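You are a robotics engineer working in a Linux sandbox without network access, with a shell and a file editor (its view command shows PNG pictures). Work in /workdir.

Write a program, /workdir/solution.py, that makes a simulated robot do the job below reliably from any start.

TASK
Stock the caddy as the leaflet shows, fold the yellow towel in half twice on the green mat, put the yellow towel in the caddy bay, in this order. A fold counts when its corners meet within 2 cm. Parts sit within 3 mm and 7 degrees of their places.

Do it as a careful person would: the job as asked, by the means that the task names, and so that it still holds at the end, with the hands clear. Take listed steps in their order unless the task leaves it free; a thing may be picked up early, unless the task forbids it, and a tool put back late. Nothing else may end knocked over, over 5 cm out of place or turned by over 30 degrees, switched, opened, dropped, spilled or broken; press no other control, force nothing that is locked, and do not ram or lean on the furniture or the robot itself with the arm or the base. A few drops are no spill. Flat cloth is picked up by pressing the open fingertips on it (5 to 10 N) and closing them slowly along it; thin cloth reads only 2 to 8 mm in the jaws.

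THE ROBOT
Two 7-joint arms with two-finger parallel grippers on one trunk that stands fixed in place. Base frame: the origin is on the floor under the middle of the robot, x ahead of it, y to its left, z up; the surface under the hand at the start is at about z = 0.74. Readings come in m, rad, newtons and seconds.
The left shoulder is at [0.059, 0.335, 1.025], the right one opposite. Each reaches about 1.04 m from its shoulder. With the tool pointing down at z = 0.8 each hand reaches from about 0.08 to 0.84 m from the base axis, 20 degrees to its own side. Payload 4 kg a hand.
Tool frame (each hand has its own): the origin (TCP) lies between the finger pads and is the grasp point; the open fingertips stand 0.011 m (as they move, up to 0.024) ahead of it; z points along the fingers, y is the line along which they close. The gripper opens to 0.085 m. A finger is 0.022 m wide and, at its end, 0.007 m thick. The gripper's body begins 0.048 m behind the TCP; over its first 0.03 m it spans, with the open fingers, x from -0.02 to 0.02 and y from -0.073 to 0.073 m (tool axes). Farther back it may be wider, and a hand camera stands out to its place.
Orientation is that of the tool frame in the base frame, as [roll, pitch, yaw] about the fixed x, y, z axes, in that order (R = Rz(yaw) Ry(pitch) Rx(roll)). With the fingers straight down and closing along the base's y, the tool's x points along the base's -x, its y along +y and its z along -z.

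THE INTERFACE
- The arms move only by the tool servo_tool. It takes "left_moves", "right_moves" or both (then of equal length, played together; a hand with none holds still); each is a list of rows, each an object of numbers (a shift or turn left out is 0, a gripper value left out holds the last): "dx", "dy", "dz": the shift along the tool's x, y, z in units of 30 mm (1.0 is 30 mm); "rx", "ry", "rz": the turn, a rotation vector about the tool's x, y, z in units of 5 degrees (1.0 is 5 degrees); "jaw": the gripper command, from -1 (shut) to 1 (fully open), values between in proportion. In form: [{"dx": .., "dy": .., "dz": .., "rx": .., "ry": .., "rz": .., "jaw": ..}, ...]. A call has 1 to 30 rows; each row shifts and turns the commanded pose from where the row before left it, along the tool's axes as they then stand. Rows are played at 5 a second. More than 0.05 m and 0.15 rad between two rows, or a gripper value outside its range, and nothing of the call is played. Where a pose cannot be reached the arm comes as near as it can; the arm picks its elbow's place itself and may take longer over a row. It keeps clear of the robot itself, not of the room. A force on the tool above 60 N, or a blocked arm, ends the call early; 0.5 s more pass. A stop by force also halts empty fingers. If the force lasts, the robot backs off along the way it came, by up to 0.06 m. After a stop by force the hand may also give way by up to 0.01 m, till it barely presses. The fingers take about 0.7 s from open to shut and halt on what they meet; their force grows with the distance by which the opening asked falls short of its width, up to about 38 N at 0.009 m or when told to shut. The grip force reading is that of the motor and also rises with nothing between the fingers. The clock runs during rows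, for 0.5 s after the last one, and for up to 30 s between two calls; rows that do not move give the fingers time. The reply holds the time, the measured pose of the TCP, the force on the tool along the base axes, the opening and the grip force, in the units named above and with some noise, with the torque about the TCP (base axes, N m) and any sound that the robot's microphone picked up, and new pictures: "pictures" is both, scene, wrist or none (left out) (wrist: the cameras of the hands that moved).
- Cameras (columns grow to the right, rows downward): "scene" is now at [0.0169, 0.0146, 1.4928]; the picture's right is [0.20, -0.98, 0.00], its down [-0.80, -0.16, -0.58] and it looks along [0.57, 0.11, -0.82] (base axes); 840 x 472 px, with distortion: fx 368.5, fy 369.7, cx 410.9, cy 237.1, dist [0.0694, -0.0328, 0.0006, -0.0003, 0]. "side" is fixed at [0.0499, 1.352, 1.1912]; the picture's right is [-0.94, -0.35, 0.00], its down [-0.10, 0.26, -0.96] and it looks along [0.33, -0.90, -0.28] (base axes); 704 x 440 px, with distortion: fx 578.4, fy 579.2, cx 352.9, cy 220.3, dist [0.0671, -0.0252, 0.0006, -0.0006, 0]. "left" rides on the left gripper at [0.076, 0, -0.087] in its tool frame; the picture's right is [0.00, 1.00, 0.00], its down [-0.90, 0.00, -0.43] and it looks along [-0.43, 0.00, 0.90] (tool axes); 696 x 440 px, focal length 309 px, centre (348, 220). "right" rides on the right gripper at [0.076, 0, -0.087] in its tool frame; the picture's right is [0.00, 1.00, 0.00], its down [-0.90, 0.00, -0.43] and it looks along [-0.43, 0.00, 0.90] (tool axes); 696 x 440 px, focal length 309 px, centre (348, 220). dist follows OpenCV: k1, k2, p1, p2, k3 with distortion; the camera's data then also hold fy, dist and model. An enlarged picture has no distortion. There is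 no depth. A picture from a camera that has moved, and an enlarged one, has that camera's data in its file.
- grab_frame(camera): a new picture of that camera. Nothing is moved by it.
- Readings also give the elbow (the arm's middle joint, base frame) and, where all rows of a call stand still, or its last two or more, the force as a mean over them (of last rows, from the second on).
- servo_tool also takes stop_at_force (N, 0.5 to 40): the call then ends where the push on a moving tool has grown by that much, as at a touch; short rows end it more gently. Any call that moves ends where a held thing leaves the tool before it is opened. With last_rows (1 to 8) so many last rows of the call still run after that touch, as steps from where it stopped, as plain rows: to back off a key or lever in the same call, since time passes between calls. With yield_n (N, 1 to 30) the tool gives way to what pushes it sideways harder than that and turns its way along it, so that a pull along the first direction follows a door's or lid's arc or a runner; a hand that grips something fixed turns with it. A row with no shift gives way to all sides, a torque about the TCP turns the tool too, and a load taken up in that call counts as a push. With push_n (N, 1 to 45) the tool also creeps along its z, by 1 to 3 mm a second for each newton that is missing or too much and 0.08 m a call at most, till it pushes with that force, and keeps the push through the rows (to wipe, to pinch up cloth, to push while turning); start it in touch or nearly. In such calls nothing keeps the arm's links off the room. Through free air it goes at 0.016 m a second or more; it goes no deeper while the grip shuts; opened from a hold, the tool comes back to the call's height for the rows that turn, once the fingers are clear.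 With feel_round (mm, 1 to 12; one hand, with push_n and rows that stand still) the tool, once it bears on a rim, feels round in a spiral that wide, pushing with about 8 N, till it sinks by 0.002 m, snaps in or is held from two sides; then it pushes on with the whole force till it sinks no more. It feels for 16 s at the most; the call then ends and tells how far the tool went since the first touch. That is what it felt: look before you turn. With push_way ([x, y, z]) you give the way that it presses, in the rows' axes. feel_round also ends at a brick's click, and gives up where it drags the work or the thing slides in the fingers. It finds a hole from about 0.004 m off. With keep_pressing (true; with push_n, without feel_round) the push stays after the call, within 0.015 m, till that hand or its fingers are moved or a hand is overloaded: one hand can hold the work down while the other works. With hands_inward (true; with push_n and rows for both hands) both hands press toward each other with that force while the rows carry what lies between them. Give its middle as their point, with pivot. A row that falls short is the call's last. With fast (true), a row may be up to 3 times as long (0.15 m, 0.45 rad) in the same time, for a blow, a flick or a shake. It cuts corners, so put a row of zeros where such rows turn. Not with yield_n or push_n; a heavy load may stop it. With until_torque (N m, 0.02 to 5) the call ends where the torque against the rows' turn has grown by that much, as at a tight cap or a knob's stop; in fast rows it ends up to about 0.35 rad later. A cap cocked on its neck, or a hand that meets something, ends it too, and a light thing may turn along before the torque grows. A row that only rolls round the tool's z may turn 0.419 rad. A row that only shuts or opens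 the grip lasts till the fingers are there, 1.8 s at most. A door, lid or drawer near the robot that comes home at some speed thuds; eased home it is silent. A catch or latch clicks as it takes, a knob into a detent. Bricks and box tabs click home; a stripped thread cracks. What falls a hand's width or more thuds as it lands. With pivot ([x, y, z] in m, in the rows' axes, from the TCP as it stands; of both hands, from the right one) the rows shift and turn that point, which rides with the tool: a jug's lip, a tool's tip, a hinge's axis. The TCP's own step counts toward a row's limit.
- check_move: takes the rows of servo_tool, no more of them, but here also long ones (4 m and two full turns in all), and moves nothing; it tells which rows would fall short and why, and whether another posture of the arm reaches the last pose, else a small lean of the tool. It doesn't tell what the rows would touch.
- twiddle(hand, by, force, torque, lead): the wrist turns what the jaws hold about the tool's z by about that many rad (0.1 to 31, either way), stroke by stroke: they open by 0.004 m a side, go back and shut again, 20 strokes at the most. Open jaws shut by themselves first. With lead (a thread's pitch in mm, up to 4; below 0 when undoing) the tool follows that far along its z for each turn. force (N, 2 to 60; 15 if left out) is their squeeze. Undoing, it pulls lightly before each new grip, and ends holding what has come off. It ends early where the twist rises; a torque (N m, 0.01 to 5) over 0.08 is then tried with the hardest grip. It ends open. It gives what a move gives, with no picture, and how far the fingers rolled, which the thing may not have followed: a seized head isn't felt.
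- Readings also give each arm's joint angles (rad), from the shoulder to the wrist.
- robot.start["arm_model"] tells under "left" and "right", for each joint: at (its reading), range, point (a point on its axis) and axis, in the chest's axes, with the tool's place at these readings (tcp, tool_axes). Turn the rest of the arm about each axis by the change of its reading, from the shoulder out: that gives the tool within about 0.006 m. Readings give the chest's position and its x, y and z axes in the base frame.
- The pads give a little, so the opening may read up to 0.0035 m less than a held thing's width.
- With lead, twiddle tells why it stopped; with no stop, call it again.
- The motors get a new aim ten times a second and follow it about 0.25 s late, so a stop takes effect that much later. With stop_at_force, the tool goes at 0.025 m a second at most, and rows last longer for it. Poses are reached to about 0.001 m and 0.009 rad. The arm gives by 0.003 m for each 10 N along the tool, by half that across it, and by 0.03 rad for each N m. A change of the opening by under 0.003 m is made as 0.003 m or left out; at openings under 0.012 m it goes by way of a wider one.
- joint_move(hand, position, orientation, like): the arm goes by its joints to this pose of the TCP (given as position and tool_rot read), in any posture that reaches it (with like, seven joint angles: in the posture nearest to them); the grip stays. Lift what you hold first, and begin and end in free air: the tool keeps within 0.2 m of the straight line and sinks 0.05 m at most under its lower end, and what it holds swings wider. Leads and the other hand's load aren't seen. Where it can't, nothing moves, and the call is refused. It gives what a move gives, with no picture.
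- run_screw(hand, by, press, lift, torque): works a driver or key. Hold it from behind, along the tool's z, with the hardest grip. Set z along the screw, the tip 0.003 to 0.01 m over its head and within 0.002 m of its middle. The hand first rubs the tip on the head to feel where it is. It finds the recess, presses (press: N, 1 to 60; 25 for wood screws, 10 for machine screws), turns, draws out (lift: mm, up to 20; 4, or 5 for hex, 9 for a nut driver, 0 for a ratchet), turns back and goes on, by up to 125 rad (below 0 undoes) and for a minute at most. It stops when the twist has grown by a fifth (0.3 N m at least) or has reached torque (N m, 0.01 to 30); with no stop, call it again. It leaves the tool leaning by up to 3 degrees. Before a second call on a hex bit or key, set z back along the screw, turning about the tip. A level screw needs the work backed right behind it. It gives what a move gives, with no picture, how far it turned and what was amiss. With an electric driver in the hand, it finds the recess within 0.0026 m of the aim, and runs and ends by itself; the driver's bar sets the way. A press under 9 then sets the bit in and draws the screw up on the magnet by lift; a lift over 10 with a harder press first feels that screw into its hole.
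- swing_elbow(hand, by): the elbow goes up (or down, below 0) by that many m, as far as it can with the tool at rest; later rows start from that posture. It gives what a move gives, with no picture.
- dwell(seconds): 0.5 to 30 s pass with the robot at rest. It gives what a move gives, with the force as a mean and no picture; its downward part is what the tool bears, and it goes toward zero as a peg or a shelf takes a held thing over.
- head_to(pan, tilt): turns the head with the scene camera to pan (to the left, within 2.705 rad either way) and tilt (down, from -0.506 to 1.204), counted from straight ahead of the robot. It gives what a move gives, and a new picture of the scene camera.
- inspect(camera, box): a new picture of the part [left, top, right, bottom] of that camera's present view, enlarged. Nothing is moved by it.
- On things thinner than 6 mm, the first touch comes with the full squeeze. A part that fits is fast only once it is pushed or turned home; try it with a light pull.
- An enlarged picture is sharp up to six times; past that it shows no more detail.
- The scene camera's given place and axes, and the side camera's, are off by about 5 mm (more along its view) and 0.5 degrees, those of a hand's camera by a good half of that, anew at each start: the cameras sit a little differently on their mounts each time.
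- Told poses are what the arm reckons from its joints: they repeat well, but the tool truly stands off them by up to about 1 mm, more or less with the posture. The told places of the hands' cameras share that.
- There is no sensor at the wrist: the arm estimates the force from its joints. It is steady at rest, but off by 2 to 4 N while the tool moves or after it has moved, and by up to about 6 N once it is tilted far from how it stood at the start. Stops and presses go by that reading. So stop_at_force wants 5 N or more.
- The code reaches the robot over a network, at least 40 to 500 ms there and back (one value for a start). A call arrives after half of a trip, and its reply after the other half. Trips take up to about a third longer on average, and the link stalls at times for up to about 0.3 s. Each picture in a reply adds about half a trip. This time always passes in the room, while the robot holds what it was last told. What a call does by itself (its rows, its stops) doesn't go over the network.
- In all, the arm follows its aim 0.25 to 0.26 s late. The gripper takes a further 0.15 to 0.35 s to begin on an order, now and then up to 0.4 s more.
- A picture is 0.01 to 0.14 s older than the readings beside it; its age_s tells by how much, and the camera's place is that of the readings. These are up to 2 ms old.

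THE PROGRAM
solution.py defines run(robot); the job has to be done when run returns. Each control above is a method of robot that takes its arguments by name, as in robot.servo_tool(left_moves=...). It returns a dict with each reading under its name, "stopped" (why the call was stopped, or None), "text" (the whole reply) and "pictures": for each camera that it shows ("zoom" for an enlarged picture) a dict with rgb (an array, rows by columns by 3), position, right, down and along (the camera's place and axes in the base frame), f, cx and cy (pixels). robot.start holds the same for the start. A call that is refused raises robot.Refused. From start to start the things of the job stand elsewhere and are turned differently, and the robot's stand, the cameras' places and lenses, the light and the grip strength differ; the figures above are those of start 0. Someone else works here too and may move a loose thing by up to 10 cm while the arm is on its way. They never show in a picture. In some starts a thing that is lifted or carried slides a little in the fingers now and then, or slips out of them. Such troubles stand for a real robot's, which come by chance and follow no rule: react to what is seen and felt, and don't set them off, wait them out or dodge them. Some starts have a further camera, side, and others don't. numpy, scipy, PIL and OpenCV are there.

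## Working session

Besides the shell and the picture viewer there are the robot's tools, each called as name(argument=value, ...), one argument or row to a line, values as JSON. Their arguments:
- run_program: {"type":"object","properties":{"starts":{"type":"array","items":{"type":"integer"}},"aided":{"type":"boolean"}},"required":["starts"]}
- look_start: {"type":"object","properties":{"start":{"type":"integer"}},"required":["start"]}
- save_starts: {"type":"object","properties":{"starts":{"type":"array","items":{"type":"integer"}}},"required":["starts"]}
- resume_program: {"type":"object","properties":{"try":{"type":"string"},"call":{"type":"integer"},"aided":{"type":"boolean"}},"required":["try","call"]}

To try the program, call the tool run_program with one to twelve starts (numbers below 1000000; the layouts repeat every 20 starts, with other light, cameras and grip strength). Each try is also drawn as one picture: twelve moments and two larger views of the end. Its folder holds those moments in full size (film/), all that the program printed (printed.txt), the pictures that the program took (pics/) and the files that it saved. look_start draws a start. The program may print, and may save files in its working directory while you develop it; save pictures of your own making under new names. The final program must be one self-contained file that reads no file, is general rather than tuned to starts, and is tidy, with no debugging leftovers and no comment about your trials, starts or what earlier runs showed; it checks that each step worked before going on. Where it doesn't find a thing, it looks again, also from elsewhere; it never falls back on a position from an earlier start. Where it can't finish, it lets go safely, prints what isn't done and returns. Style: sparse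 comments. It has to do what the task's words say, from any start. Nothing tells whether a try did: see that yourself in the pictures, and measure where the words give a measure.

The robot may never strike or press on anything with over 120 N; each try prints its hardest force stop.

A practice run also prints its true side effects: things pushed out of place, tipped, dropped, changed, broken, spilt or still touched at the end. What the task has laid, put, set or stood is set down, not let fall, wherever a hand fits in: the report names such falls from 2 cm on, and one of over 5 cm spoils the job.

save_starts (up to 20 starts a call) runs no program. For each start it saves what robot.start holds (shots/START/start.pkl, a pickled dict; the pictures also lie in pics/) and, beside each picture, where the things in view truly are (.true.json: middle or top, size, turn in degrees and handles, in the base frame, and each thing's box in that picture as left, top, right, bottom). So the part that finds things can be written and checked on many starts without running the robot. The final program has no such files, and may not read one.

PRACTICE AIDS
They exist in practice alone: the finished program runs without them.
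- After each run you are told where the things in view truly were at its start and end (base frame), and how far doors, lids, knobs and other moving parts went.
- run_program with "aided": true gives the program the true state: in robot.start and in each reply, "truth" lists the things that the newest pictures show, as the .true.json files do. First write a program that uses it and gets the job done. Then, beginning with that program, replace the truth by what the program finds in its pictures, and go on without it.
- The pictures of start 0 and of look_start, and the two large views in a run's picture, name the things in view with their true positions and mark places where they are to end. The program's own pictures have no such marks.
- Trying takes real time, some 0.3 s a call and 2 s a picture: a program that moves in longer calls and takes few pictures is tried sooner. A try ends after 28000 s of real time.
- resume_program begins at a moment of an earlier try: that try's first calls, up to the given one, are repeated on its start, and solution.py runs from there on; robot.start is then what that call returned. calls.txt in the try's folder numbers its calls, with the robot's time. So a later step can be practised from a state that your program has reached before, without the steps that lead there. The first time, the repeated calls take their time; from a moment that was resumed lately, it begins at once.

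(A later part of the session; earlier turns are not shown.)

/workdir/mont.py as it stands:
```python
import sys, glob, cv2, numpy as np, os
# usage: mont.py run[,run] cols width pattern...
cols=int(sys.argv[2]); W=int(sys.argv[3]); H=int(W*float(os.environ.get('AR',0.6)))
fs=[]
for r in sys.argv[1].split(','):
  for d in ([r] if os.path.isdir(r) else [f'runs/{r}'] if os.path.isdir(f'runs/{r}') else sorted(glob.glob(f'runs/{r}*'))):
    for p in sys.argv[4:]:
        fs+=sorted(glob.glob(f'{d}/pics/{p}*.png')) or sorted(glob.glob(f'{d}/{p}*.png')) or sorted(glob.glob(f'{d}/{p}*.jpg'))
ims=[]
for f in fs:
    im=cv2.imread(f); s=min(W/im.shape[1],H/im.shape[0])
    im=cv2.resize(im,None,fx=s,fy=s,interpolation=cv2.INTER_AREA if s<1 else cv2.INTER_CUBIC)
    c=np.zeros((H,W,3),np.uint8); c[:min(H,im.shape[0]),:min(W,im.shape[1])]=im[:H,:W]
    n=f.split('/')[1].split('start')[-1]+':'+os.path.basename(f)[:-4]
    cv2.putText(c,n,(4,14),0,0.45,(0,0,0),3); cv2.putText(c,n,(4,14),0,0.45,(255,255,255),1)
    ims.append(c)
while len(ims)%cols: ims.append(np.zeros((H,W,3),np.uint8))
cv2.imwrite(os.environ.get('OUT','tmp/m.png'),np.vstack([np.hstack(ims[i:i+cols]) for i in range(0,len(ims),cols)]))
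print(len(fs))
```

```bash
cd /workdir && d=$(ls -d runs/*_start10 | tail -1); echo $d; sed -e 's/np.float64//g' -e 's/; the commanded.*//' $d/log.txt; AR=0.75 python3 mont.py $d 5 380 z it
```

```text
runs/030_start10
=== 0 231.9 folds 0 area 0.99 box [299, 328] short [5, 6, 7, 2] stray 8 0.96 [[329, 163, 743], [361, 455, 750], [661, 437, 746], [653, 148, 743]]
   centre left moved [-3, -2] edge 306
   centre right moved [-4, 0] edge 323
   down [(2.5), (1.8)] [(5.6), (4.5)] [(0.0), (0.0)]
   pinched [0.0023, 0.0023]
   gaps fold1 [((2, 1), [21, 7, 2]), ((3, 0), [-2, 7, 2])]
=== 1 262.1 folds 1 area 0.54 box [173, 308] short [10, 5, 2, 1] stray 8 0.51 [[319, 270, 745], [610, 320, 752], [598, 339, 750], [313, 266, 743]]
   centre left moved [2, 0] edge 305
   gaps before drag [((2, 1), [21, 7, 2]), ((3, 0), [-2, 7, 2])]
   dragged 0.9 4.1
   centre left moved [-1, 1] edge 303
   gaps after drag [((2, 1), [21, 3, 3]), ((3, 0), [-2, 11, 2])]
   centre right moved [3, 1] edge 302
      > 274.2 stops so far: 1, the hardest at 60 N
      > 274.2 stopped in row 5 (right hand): the force on the tool passed its limit at 60 N (the readings are from after the stop)
      > 278.3 stops so far: 1, the hardest at 60 N
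   down [(2.5), (1.7)] [(3.9), (4.3)] [(0.0), (-0.05)]
      > 281.6 stops so far: 1, the hardest at 60 N
   pinched [0.0, 0.002]
      > 282.4 stops so far: 1, the hardest at 60 N
      > 283.7 stops so far: 1, the hardest at 60 N
      > 285.9 stops so far: 1, the hardest at 60 N
      > 287.4 stops so far: 1, the hardest at 60 N
      > 288.4 stops so far: 1, the hardest at 60 N
      > 292.3 stops so far: 1, the hardest at 60 N
=== 2 292.3 folds 0 area 0.48 box [186, 294] short [24, 17, 2, 1] stray 17 0.45 [[327, 262, 745], [607, 284, 752], [601, 309, 750], [319, 259, 743]]
   best 0.304 False
      > 295.6 stops so far: 1, the hardest at 60 N
      > 297.5 stops so far: 1, the hardest at 60 N
      > 307.1 stops so far: 1, the hardest at 60 N
   down [(3.6), (2.8)] [(5.0), (4.7)] [(0.0), (0.0)]
      > 309.8 stops so far: 1, the hardest at 60 N
   pinched [0.0023, 0.0023]
      > 313.2 stops so far: 1, the hardest at 60 N
      > 316.8 stops so far: 1, the hardest at 60 N
      > 319.2 stops so far: 1, the hardest at 60 N
      > 319.2 stopped in row 2 (left hand): the force on the tool changed by as much as was asked
   taut 271
      > 320.0 stops so far: 1, the hardest at 60 N
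      > 320.9 stops so far: 1, the hardest at 60 N
      > 326.1 stops so far: 1, the hardest at 60 N
      > 327.5 stops so far: 1, the hardest at 60 N
      > 330.0 stops so far: 1, the hardest at 60 N
      > 331.6 stops so far: 1, the hardest at 60 N
      > 335.2 stops so far: 1, the hardest at 60 N
=== 3 335.2 folds 0 area 0.63 box [206, 307] short [5, 5, 8, 2] stray 8 0.59 [[497, 132, 748], [512, 424, 752], [429, 414, 747], [453, 122, 746]]
   best 0.344 False
      > 339.9 stops so far: 1, the hardest at 60 N
      > 341.6 stops so far: 1, the hardest at 60 N
      > 344.0 stops so far: 1, the hardest at 60 N
   down [(2.3), (1.0)] [(2.8), (4.6)] [(0.0), (0.0)]
      > 346.7 stops so far: 1, the hardest at 60 N
   pinched [0.0032, 0.0016]
      > 350.1 stops so far: 1, the hardest at 60 N
      > 352.1 stops so far: 1, the hardest at 60 N
      > 353.3 stops so far: 1, the hardest at 60 N
      > 353.3 stopped in row 1 (right hand): the force on the tool changed by as much as was asked
   taut 282
      > 354.1 stops so far: 1, the hardest at 60 N
      > 355.0 stops so far: 1, the hardest at 60 N
      > 360.3 stops so far: 1, the hardest at 60 N
      > 362.2 stops so far: 1, the hardest at 60 N
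      > 364.7 stops so far: 1, the hardest at 60 N
      > 366.3 stops so far: 1, the hardest at 60 N
      > 370.0 stops so far: 1, the hardest at 60 N
=== 4 370.0 folds 0 area 0.99 box [300, 325] short [6, 8, 5, 0] stray 7 0.96 [[324, 134, 743], [346, 427, 747], [666, 403, 747], [641, 133, 747]]
      > 374.4 stops so far: 1, the hardest at 60 N
   centre left moved [-2, -1] edge 318
   centre right moved [-1, 0] edge 312
      > 376.9 stops so far: 1, the hardest at 60 N
      > 380.8 stops so far: 1, the hardest at 60 N
   down [(2.4), (1.5)] [(5.5), (5.1)] [(0.0), (0.0)]
      > 383.6 stops so far: 1, the hardest at 60 N
   pinched [0.0023, 0.0029]
      > 386.5 stops so far: 1, the hardest at 60 N
      > 390.2 stops so far: 1, the hardest at 60 N
      > 395.1 stops so far: 1, the hardest at 60 N
      > 396.4 stops so far: 1, the hardest at 60 N
      > 398.6 stops so far: 1, the hardest at 60 N
      > 400.1 stops so far: 1, the hardest at 60 N
   gaps fold1 [((1, 2), [-23, -2, 2]), ((0, 3), [-19, -2, 0])]
      > 403.1 stops so far: 1, the hardest at 60 N
=== 5 403.1 folds 1 area 0.55 box [177, 308] short [10, 5, 5, 3] stray 7 0.52 [[314, 245, 745], [600, 323, 750], [592, 345, 752], [307, 263, 745]]
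      > 408.1 stops so far: 1, the hardest at 60 N
   centre left moved [1, 1] edge 301
   gaps before drag [((1, 2), [-23, -2, 2]), ((0, 3), [-19, -2, 0])]
      > 409.9 stops so far: 1, the hardest at 60 N
      > 412.0 stops so far: 1, the hardest at 60 N
   dragged 1.4 1.9
      > 413.4 stops so far: 1, the hardest at 60 N
   centre left moved [0, 0] edge 300
   gaps after drag [((1, 2), [-24, 0, 2]), ((0, 3), [-18, -4, 0])]
   centre right moved [2, 0] edge 300
      > 415.3 stops so far: 2, the hardest at 60 N
      > 415.3 stopped in row 5 (right hand): the force on the tool passed its limit at 60 N (the readings are from after the stop)
      > 419.2 stops so far: 2, the hardest at 60 N
   down [(6.4), (3.1)] [(-0.1), (6.7)] [(0.0), (0.0)]
      > 422.5 stops so far: 2, the hardest at 60 N
   pinched [0.0, 0.0023]
      > 423.4 stops so far: 2, the hardest at 60 N
      > 425.5 stops so far: 2, the hardest at 60 N
      > 427.6 stops so far: 2, the hardest at 60 N
      > 429.3 stops so far: 2, the hardest at 60 N
      > 430.3 stops so far: 2, the hardest at 60 N
      > 434.2 stops so far: 2, the hardest at 60 N
=== 6 434.2 folds 0 area 0.52 box [190, 297] short [17, 14, 2, 1] stray 15 0.49 [[323, 231, 745], [596, 293, 749], [596, 327, 751], [311, 255, 745]]
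   best 0.347 False
      > 437.9 stops so far: 2, the hardest at 60 N
      > 439.7 stops so far: 2, the hardest at 60 N
      > 443.9 stops so far: 2, the hardest at 60 N
   down [(3.2), (3.0)] [(5.9), (4.8)] [(0.0), (0.05)]
      > 446.6 stops so far: 2, the hardest at 60 N
   pinched [0.004, 0.002]
      > 450.4 stops so far: 2, the hardest at 60 N
      > 454.1 stops so far: 2, the hardest at 60 N
      > 458.2 stops so far: 2, the hardest at 60 N
   taut 439
      > 459.0 stops so far: 2, the hardest at 60 N
      > 460.2 stops so far: 2, the hardest at 60 N
      > 465.4 stops so far: 2, the hardest at 60 N
      > 466.7 stops so far: 2, the hardest at 60 N
      > 469.3 stops so far: 2, the hardest at 60 N
      > 471.0 stops so far: 2, the hardest at 60 N
      > 475.8 stops so far: 2, the hardest at 60 N
=== 7 475.8 folds 0 area 0.55 box [296, 320] short [15, 8, 5, 1] stray 8 0.52 [[627, 82, 743], [566, 347, 750], [643, 509, 741], [419, 320, 745]]
   best 0.205 False
      > 480.2 stops so far: 2, the hardest at 60 N
      > 482.7 stops so far: 2, the hardest at 60 N
      > 485.1 stops so far: 2, the hardest at 60 N
   down [(2.3), (0.8)] [(6.0), (5.1)] [(0.0), (0.0)]
      > 487.8 stops so far: 2, the hardest at 60 N
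   pinched [0.0029, 0.0036]
      > 491.2 stops so far: 2, the hardest at 60 N
      > 494.1 stops so far: 2, the hardest at 60 N
      > 495.7 stops so far: 2, the hardest at 60 N
      > 495.7 stopped in row 2 (right hand): the held thing left the tool
LOST False [0.0023, 0.0]
      > 496.5 stops so far: 2, the hardest at 60 N
      > 497.4 stops so far: 2, the hardest at 60 N
      > 502.8 stops so far: 2, the hardest at 60 N
      > 504.1 stops so far: 2, the hardest at 60 N
      > 507.6 stops so far: 2, the hardest at 60 N
      > 509.9 stops so far: 2, the hardest at 60 N
      > 513.9 stops so far: 2, the hardest at 60 N
=== 8 513.9 folds 0 area 0.35 box [161, 362] short [38, 19, 1, 7] stray 19 0.33 [[354, 381, 744], [291, 501, 745], [406, 465, 752], [603, 451, 769]]
   best 0.298 False
      > 519.4 stops so far: 2, the hardest at 60 N
      > 521.2 stops so far: 2, the hardest at 60 N
      > 523.5 stops so far: 2, the hardest at 60 N
   down [(2.5), (3.9)] [(2.4), (5.5)] [(0.0), (-0.3)]
      > 526.3 stops so far: 2, the hardest at 60 N
   pinched [0.0036, 0.0029]
      > 529.8 stops so far: 2, the hardest at 60 N
      > 532.1 stops so far: 2, the hardest at 60 N
      > 534.6 stops so far: 2, the hardest at 60 N
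      > 534.6 stopped in row 3 (left hand): the force on the tool changed by as much as was asked
   taut 220
      > 535.3 stops so far: 2, the hardest at 60 N
      > 536.3 stops so far: 2, the hardest at 60 N
      > 541.5 stops so far: 2, the hardest at 60 N
      > 542.8 stops so far: 2, the hardest at 60 N
      > 545.4 stops so far: 2, the hardest at 60 N
      > 546.9 stops so far: 2, the hardest at 60 N
      > 550.6 stops so far: 2, the hardest at 60 N
=== 9 550.6 folds 0 area 0.73 box [244, 319] short [2, 20, 9, 2] stray 26 0.7 [[665, 163, 745], [649, 360, 774], [434, 384, 743], [349, 190, 743]]
   best 0.282 True
      > 554.0 stops so far: 2, the hardest at 60 N
      > 555.8 stops so far: 2, the hardest at 60 N
      > 558.1 stops so far: 2, the hardest at 60 N
   down [(3.4), (0.9)] [(5.3), (4.6)] [(-0.15), (0.0)]
      > 560.9 stops so far: 2, the hardest at 60 N
   pinched [0.0036, 0.0029]
      > 564.8 stops so far: 2, the hardest at 60 N
      > 565.5 stops so far: 2, the hardest at 60 N
      > 570.7 stops so far: 2, the hardest at 60 N
      > 576.1 stops so far: 2, the hardest at 60 N
      > 577.4 stops so far: 2, the hardest at 60 N
      > 580.0 stops so far: 2, the hardest at 60 N
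      > 581.5 stops so far: 2, the hardest at 60 N
      > 585.8 stops so far: 2, the hardest at 60 N
=== 10 585.8 folds 0 area 0.96 box [291, 327] short [8, 10, 2, 9] stray 16 0.91 [[635, 437, 743], [377, 445, 746], [364, 125, 752], [630, 122, 743]]
      > 589.0 stops so far: 2, the hardest at 60 N
      > 591.8 stops so far: 2, the hardest at 60 N
      > 593.3 stops so far: 2, the hardest at 60 N
      > 595.5 stops so far: 2, the hardest at 60 N
=== 11 595.5 folds 0 area 0.96 box [291, 326] short [8, 10, 0, 9] stray 16 0.91 [[635, 437, 743], [377, 445, 746], [363, 124, 750], [630, 122, 743]]
   best 0.338 True
      > 600.7 stops so far: 2, the hardest at 60 N
      > 602.4 stops so far: 2, the hardest at 60 N
      > 604.8 stops so far: 2, the hardest at 60 N
   down [(1.6), (0.7)] [(4.2), (3.9)] [(0.0), (0.0)]
      > 607.5 stops so far: 2, the hardest at 60 N
   pinched [0.0108, 0.0023]
      > 610.9 stops so far: 2, the hardest at 60 N
      > 611.7 stops so far: 2, the hardest at 60 N
      > 613.5 stops so far: 2, the hardest at 60 N
      > 618.6 stops so far: 2, the hardest at 60 N
      > 620.5 stops so far: 2, the hardest at 60 N
      > 623.0 stops so far: 2, the hardest at 60 N
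      > 624.6 stops so far: 2, the hardest at 60 N
14
```

View /workdir/tmp/m.png

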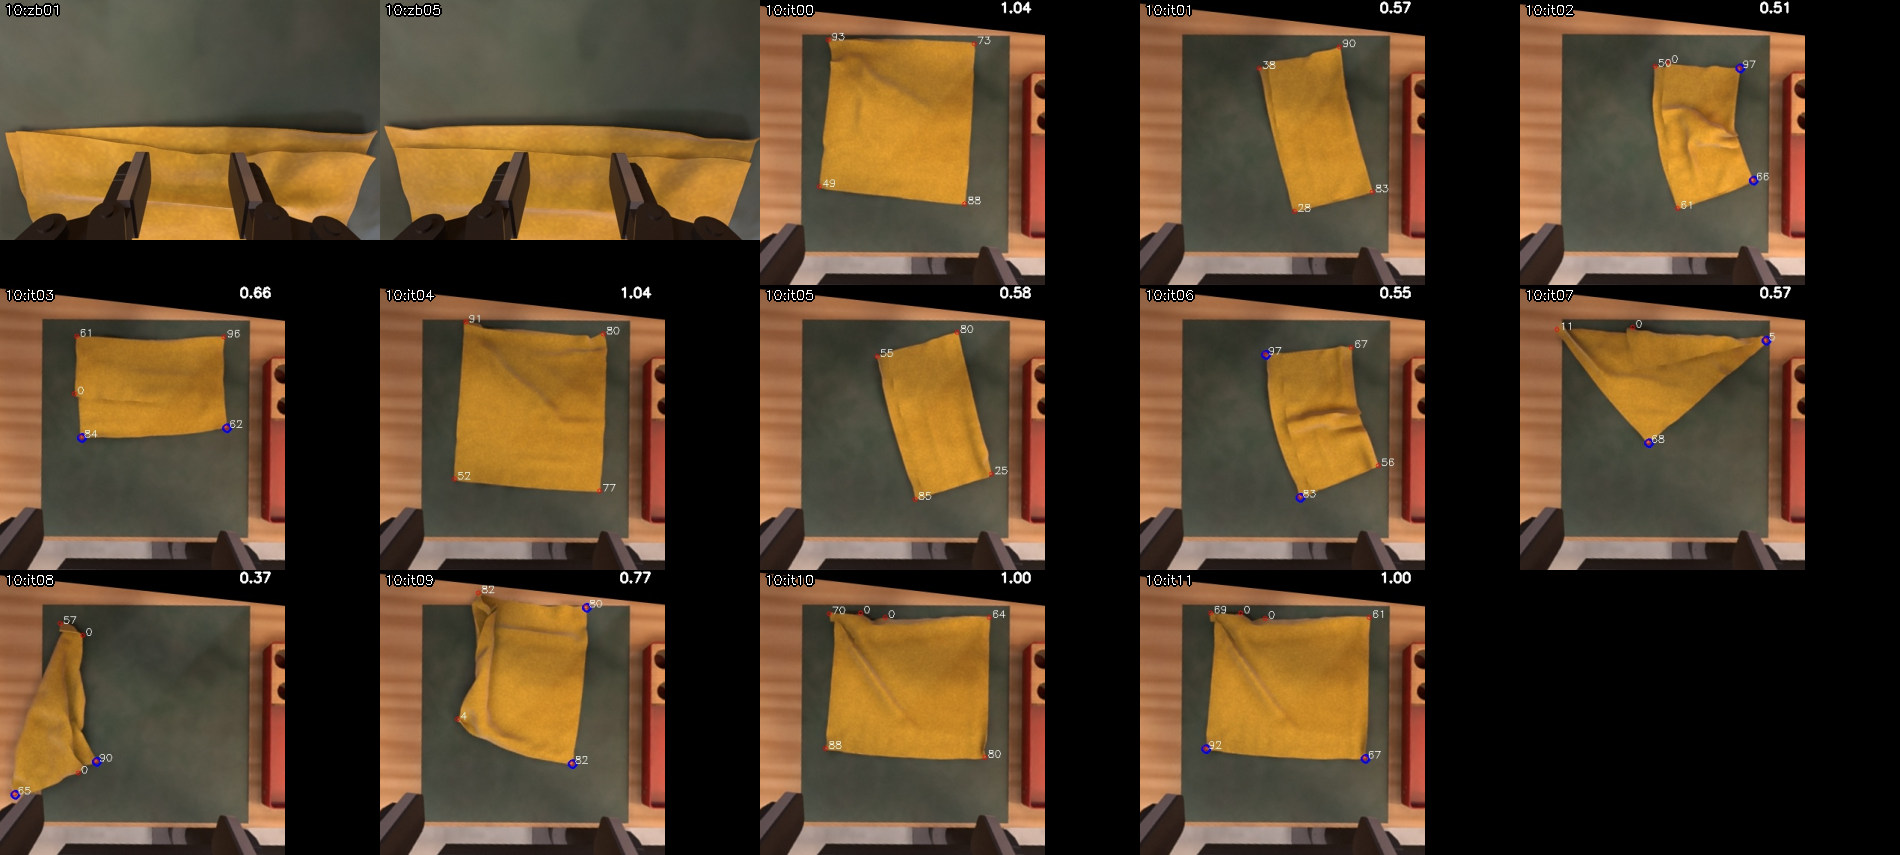

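```bash
cd /workdir && wc -l src/*.py exp/*.py && cat src/base.py
```

```text
   263 src/base.py
    98 src/caddy.py
   126 src/cloth.py
   123 src/parts.py
    54 src/see.py
   222 src/shop.py
   411 src/towel.py
   114 exp/dbg.py
    20 exp/e1.py
    14 exp/e10.py
    16 exp/e11.py
    87 exp/e12.py
    27 exp/e2.py
    30 exp/e3.py
    29 exp/e4.py
   153 exp/e5.py
    31 exp/e6.py
    40 exp/e7.py
    81 exp/e9.py
    71 exp/prim.py
    12 exp/r1.py
    21 exp/r2.py
    16 exp/res.py
   112 exp/s1.py
    22 exp/t10.py
    68 exp/t11.py
   119 exp/t5.py
   241 exp/t8.py
   150 exp/t9.py
    38 exp/u1.py
    45 exp/u2.py
    29 exp/u3.py
    35 exp/u4.py
    52 exp/u5.py
    25 exp/u6.py
    46 exp/u7.py
    42 exp/u8.py
     9 exp/u9.py
  3092 total
import copy
import functools
import itertools

import cv2
import numpy as np
from scipy import ndimage
from scipy.optimize import least_squares
from scipy.spatial.transform import Rotation as Rot

HANDS = ("left", "right")
DOWN = np.diag([-1.0, 1.0, -1.0])
MAX_OPEN = 0.085
UP = np.array([0.0, 0.0, 1.0])
SHOULDER = {"left": np.array([0.059, 0.335, 1.025]), "right": np.array([0.059, -0.335, 1.025])}
ROLL_SIGN = {"left": -1, "right": 1}
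UPPER_ARM, FOREARM, WRIST_TO_TCP = 0.421, 0.314, 0.31


def unit(v):
    v = np.asarray(v, float)
    return v / (np.linalg.norm(v) + 1e-12)


def norm(v):
    return float(np.linalg.norm(v))


def wrap(a):
    return (a + np.pi) % (2 * np.pi) - np.pi


def heading(a):
    return np.array([np.cos(a), np.sin(a)])


def bearing(v):
    return float(np.arctan2(v[1], v[0]))


def at(xy, z):
    return np.array([xy[0], xy[1], z], float)


def turn(axis, angle):
    return Rot.from_rotvec(unit(axis) * angle).as_matrix()


def down(yaw, lean=(0.0, 0.0)):
    """Fingers down, leaning toward the level vector lean by its length; at yaw 0 the camera is on the robot's side."""
    return Rot.from_rotvec([lean[1], -lean[0], 0.0]).as_matrix() @ turn(UP, yaw) @ DOWN


def yaw_lean(R):
    lean = unit(R[:2, 2]) * np.arccos(np.clip(-R[2, 2], -1, 1))
    upright = Rot.from_rotvec([lean[1], -lean[0], 0.0]).as_matrix().T @ R
    return float(np.arctan2(-upright[0, 1], upright[1, 1])), lean


def outward(hand, p):
    return bearing(np.asarray(p)[:2] - SHOULDER[hand][:2])


def elbow_and_wrist(hand, p, R):
    wrist = p - WRIST_TO_TCP * R[:, 2]
    v = wrist - SHOULDER[hand]
    d = norm(v)
    slope = np.arcsin(v[2] / d) + np.arccos(np.clip((d * d + UPPER_ARM ** 2 - FOREARM ** 2) / (2 * d * UPPER_ARM), -1, 1))
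    return SHOULDER[hand] + UPPER_ARM * at(unit(v[:2]) * np.cos(slope), np.sin(slope)), wrist


def in_reach(hand, p, R, margin=0.03):
    elbow, wrist = elbow_and_wrist(hand, p, R)
    return 0.27 < norm(wrist - SHOULDER[hand]) < UPPER_ARM + FOREARM - margin and unit(wrist - elbow) @ R[:, 2] > np.cos(1.9)


def arm_balls(hand, p, R):
    elbow, wrist = elbow_and_wrist(hand, p, R)
    return np.c_[np.r_[np.linspace(SHOULDER[hand], elbow, 6), np.linspace(elbow, wrist, 5)], np.linspace(0.1, 0.06, 11)]


def reaching(hand, p, yaw, lean=(0.0, 0.0)):
    """This orientation, leaning outward or inward by as much as it takes to reach p."""
    for extra in sorted(np.arange(-1.2, 1.2, 0.04), key=abs):
        R = down(yaw, np.asarray(lean) + extra * heading(outward(hand, p)))
        if in_reach(hand, np.asarray(p, float), R):
            return R
    return down(yaw, lean)


def tip(w):
    """How far the fingertips stand ahead of the TCP at this opening."""
    return 0.011 + 0.055 * (np.sqrt(1 - ((w / 2 - 0.005) / 0.057) ** 2) - 0.753)


def hand_balls(p, R, w):
    """Fingers, gripper, cameras and wrist as rows of centre and radius; the fingers come first."""
    balls = [(0, s * (w / 2 + 0.004), z, 0.012) for z in (0.005, -0.012) for s in (-1, 1)]
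    for s in (-1, 1):
        balls += [(0, s * (w / 2 + 0.008), -0.03, 0.017), (0, s * (w / 4 + 0.034), -0.06, 0.02), (0.055, s * 0.028, -0.152, 0.025)]
    balls += [(0, 0, -0.09, 0.04), (0, 0, -0.13, 0.042), (0, 0, -0.18, 0.042), (0, 0, -0.24, 0.055), (0, 0, -0.31, 0.07)]
    balls = np.array(balls + [(0.076, 0, -0.1, 0.02)])
    return np.c_[p + balls[:, :3] @ R.T, balls[:, 3]]


def gap_to_posts(balls, posts):
    """The least distance to upright cylinders given as rows of x, y, radius, top."""
    if not len(posts):
        return 1.0
    posts = np.asarray(posts, float)
    aside = np.linalg.norm(balls[:, None, :2] - posts[:, :2], axis=-1) - posts[:, 2]
    above = balls[:, None, 2] - posts[:, 3]
    return float((np.hypot(np.maximum(aside, 0), np.maximum(above, 0)) - balls[:, None, 3]).min())


def gap_between(a, b):
    return float((np.linalg.norm(a[:, None, :3] - b[:, :3], axis=-1) - a[:, None, 3] - b[:, 3]).min())


def roll(hand, p, yaw):
    """The last joint's turn from its natural place; its stops lie near half a turn either way."""
    return wrap(yaw - outward(hand, p) - np.pi)


def unwound(hand, p, R):
    """A pose as position, yaw and lean, with the yaw counted so that the last joint never has to pass its stop."""
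    yaw, lean = yaw_lean(R)
    return np.r_[p, outward(hand, p) + (yaw - outward(hand, p)) % (2 * np.pi), lean]


def eye_pose(hand, target, yaw, distance, ahead=0.03):
    """A pose within reach from which the hand's camera has the target in view."""
    for lean in sorted(np.arange(-0.8, 1.2, 0.04), key=abs):
        R = down(yaw, lean * heading(outward(hand, target)))
        p = target - R @ [ahead, 0, distance]
        if in_reach(hand, p, R):
            break
    return p, R


class View:
    """A picture with its camera."""

    def __init__(self, pic):
        self.rgb = np.ascontiguousarray(pic["rgb"])
        self.pos = np.array(pic["position"], float)
        u, _, vt = np.linalg.svd(np.array([pic["right"], pic["down"], pic["along"]], float).T)
        self.R = u @ vt
        self.K = np.array([[pic["f"], 0, pic["cx"]], [0, pic.get("fy", pic["f"]), pic["cy"]], [0, 0, 1]], float)
        self.dist = np.array(pic.get("dist", np.zeros(5)), float)

    def corrected(self, error):
        view = copy.copy(self)
        view.pos, view.R = self.pos + self.R @ error[:3], self.R @ Rot.from_rotvec(error[3:]).as_matrix()
        return view

    def project(self, points):
        c = (np.asarray(points, float) - self.pos) @ self.R
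        z = np.maximum(c[..., 2], 1e-3)
        x, y = c[..., 0] / z, c[..., 1] / z
        if self.dist.any():
            k1, k2, p1, p2, k3 = self.dist
            r2 = x * x + y * y
            q = np.minimum(r2, 2.5)
            s = 1 + q * (k1 + q * (k2 + q * k3))
            x, y = x * s + 2 * p1 * x * y + p2 * (r2 + 2 * x * x), y * s + p1 * (r2 + 2 * y * y) + 2 * p2 * x * y
        return np.stack([self.K[0, 0] * x + self.K[0, 2], self.K[1, 1] * y + self.K[1, 2]], -1)

    def rays(self, pixels):
        px = np.asarray(pixels, float)
        n = cv2.undistortPoints(px.reshape(-1, 1, 2), self.K, self.dist).reshape(-1, 2)
        d = np.c_[n, np.ones(len(n))] @ self.R.T
        return (d / np.linalg.norm(d, axis=1, keepdims=True)).reshape(px.shape[:-1] + (3,))

    def on_level(self, pixels, z):
        d = self.rays(pixels)
        return self.pos + d * ((z - self.pos[2]) / d[..., 2:3])

    def sample(self, points, image=None):
        px = self.project(points).astype(np.float32)
        return cv2.remap(self.rgb if image is None else image, px[..., 0], px[..., 1], cv2.INTER_LINEAR)


class Body:
    """The robot with its last readings."""

    def __init__(self, robot):
        self.robot = robot
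        self.state = {}
        self.note(robot.start)
        self.jaw = {h: 2 * min(self.width(h), MAX_OPEN) / MAX_OPEN - 1 for h in HANDS}

    def note(self, reply):
        self.state.update(reply)
        return reply

    def pos(self, hand):
        return np.array(self.state[hand + "_position"], float)

    def rot(self, hand):
        return Rot.from_euler("xyz", self.state[hand + "_tool_rot"]).as_matrix()

    def width(self, hand):
        return self.state[hand + "_gripper_width"]

    def force(self, hand):
        return np.array(self.state[hand + "_force"], float)

    def joints(self, hand):
        return np.array(self.state[hand + "_joint angles"], float)

    def leaning(self, hand, p):
        """The pose at p with the hand turned as it is, as far as that is in reach."""
        return p, reaching(hand, p, *yaw_lean(self.rot(hand)))

    def rows(self, paths, speed=0.2, spin=0.7):
        """Rows through each hand's waypoints (position, orientation, opening); None keeps a value."""
        now = {}
        for h in paths:
            yaw, lean = yaw_lean(self.rot(h))
            by_joint = np.pi + ROLL_SIGN[h] * self.joints(h)[6] + outward(h, self.pos(h))
            now[h] = np.r_[self.pos(h), by_joint + wrap(yaw - by_joint), lean, self.jaw[h]]
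        out = {h: [] for h in paths}
        for points in zip(*paths.values()):
            goal, n = {}, 1.0
            for h, point in zip(paths, points):
                p, R, w = (tuple(point) + (None, None))[:3]
                g = goal[h] = now[h].copy()
                if p is not None:
                    g[:3] = p
                if R is not None:
                    g[:6] = unwound(h, g[:3], R)
                if w is not None:
                    g[6] = np.clip(2 * w / MAX_OPEN - 1, -1, 1)
                d = g - now[h]
                n = max(n, 5 * norm(d[:3]) / speed, 5 * (abs(d[3]) + norm(d[4:6])) / spin)
            for h in paths:
                line = np.linspace(now[h], goal[h], int(np.ceil(n - 1e-6)) + 1)
                for a, b in zip(line, line[1:]):
                    Ra, Rb = down(a[3], a[4:6]), down(b[3], b[4:6])
                    step = np.r_[Ra.T @ (b - a)[:3] / 0.03, Rot.from_matrix(Ra.T @ Rb).as_rotvec(degrees=True) / 5, b[6]]
                    out[h].append(dict(zip(("dx", "dy", "dz", "rx", "ry", "rz", "jaw"), map(float, step))))
            now = goal
        return out

    def play(self, rows, pictures=None, **options):
        n = len(next(iter(rows.values())))
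        for i in range(0, n, 30):
            call = {h + "_moves": r[i:i + 30] for h, r in rows.items()}
            if pictures and i + 30 >= n:
                call["pictures"] = pictures
            reply = self.note(self.robot.servo_tool(**call, **options))
            for h, r in rows.items():
                self.jaw[h] = r[i:i + 30][-1]["jaw"]
            if reply["stopped"]:
                break
        return reply

    def go(self, paths, speed=0.2, spin=0.7, **options):
        return self.play(self.rows(paths, speed, spin), **options)

    def move(self, hand, p=None, R=None, w=None, **options):
        return self.go({hand: [(p, R, w)]}, **options)
```

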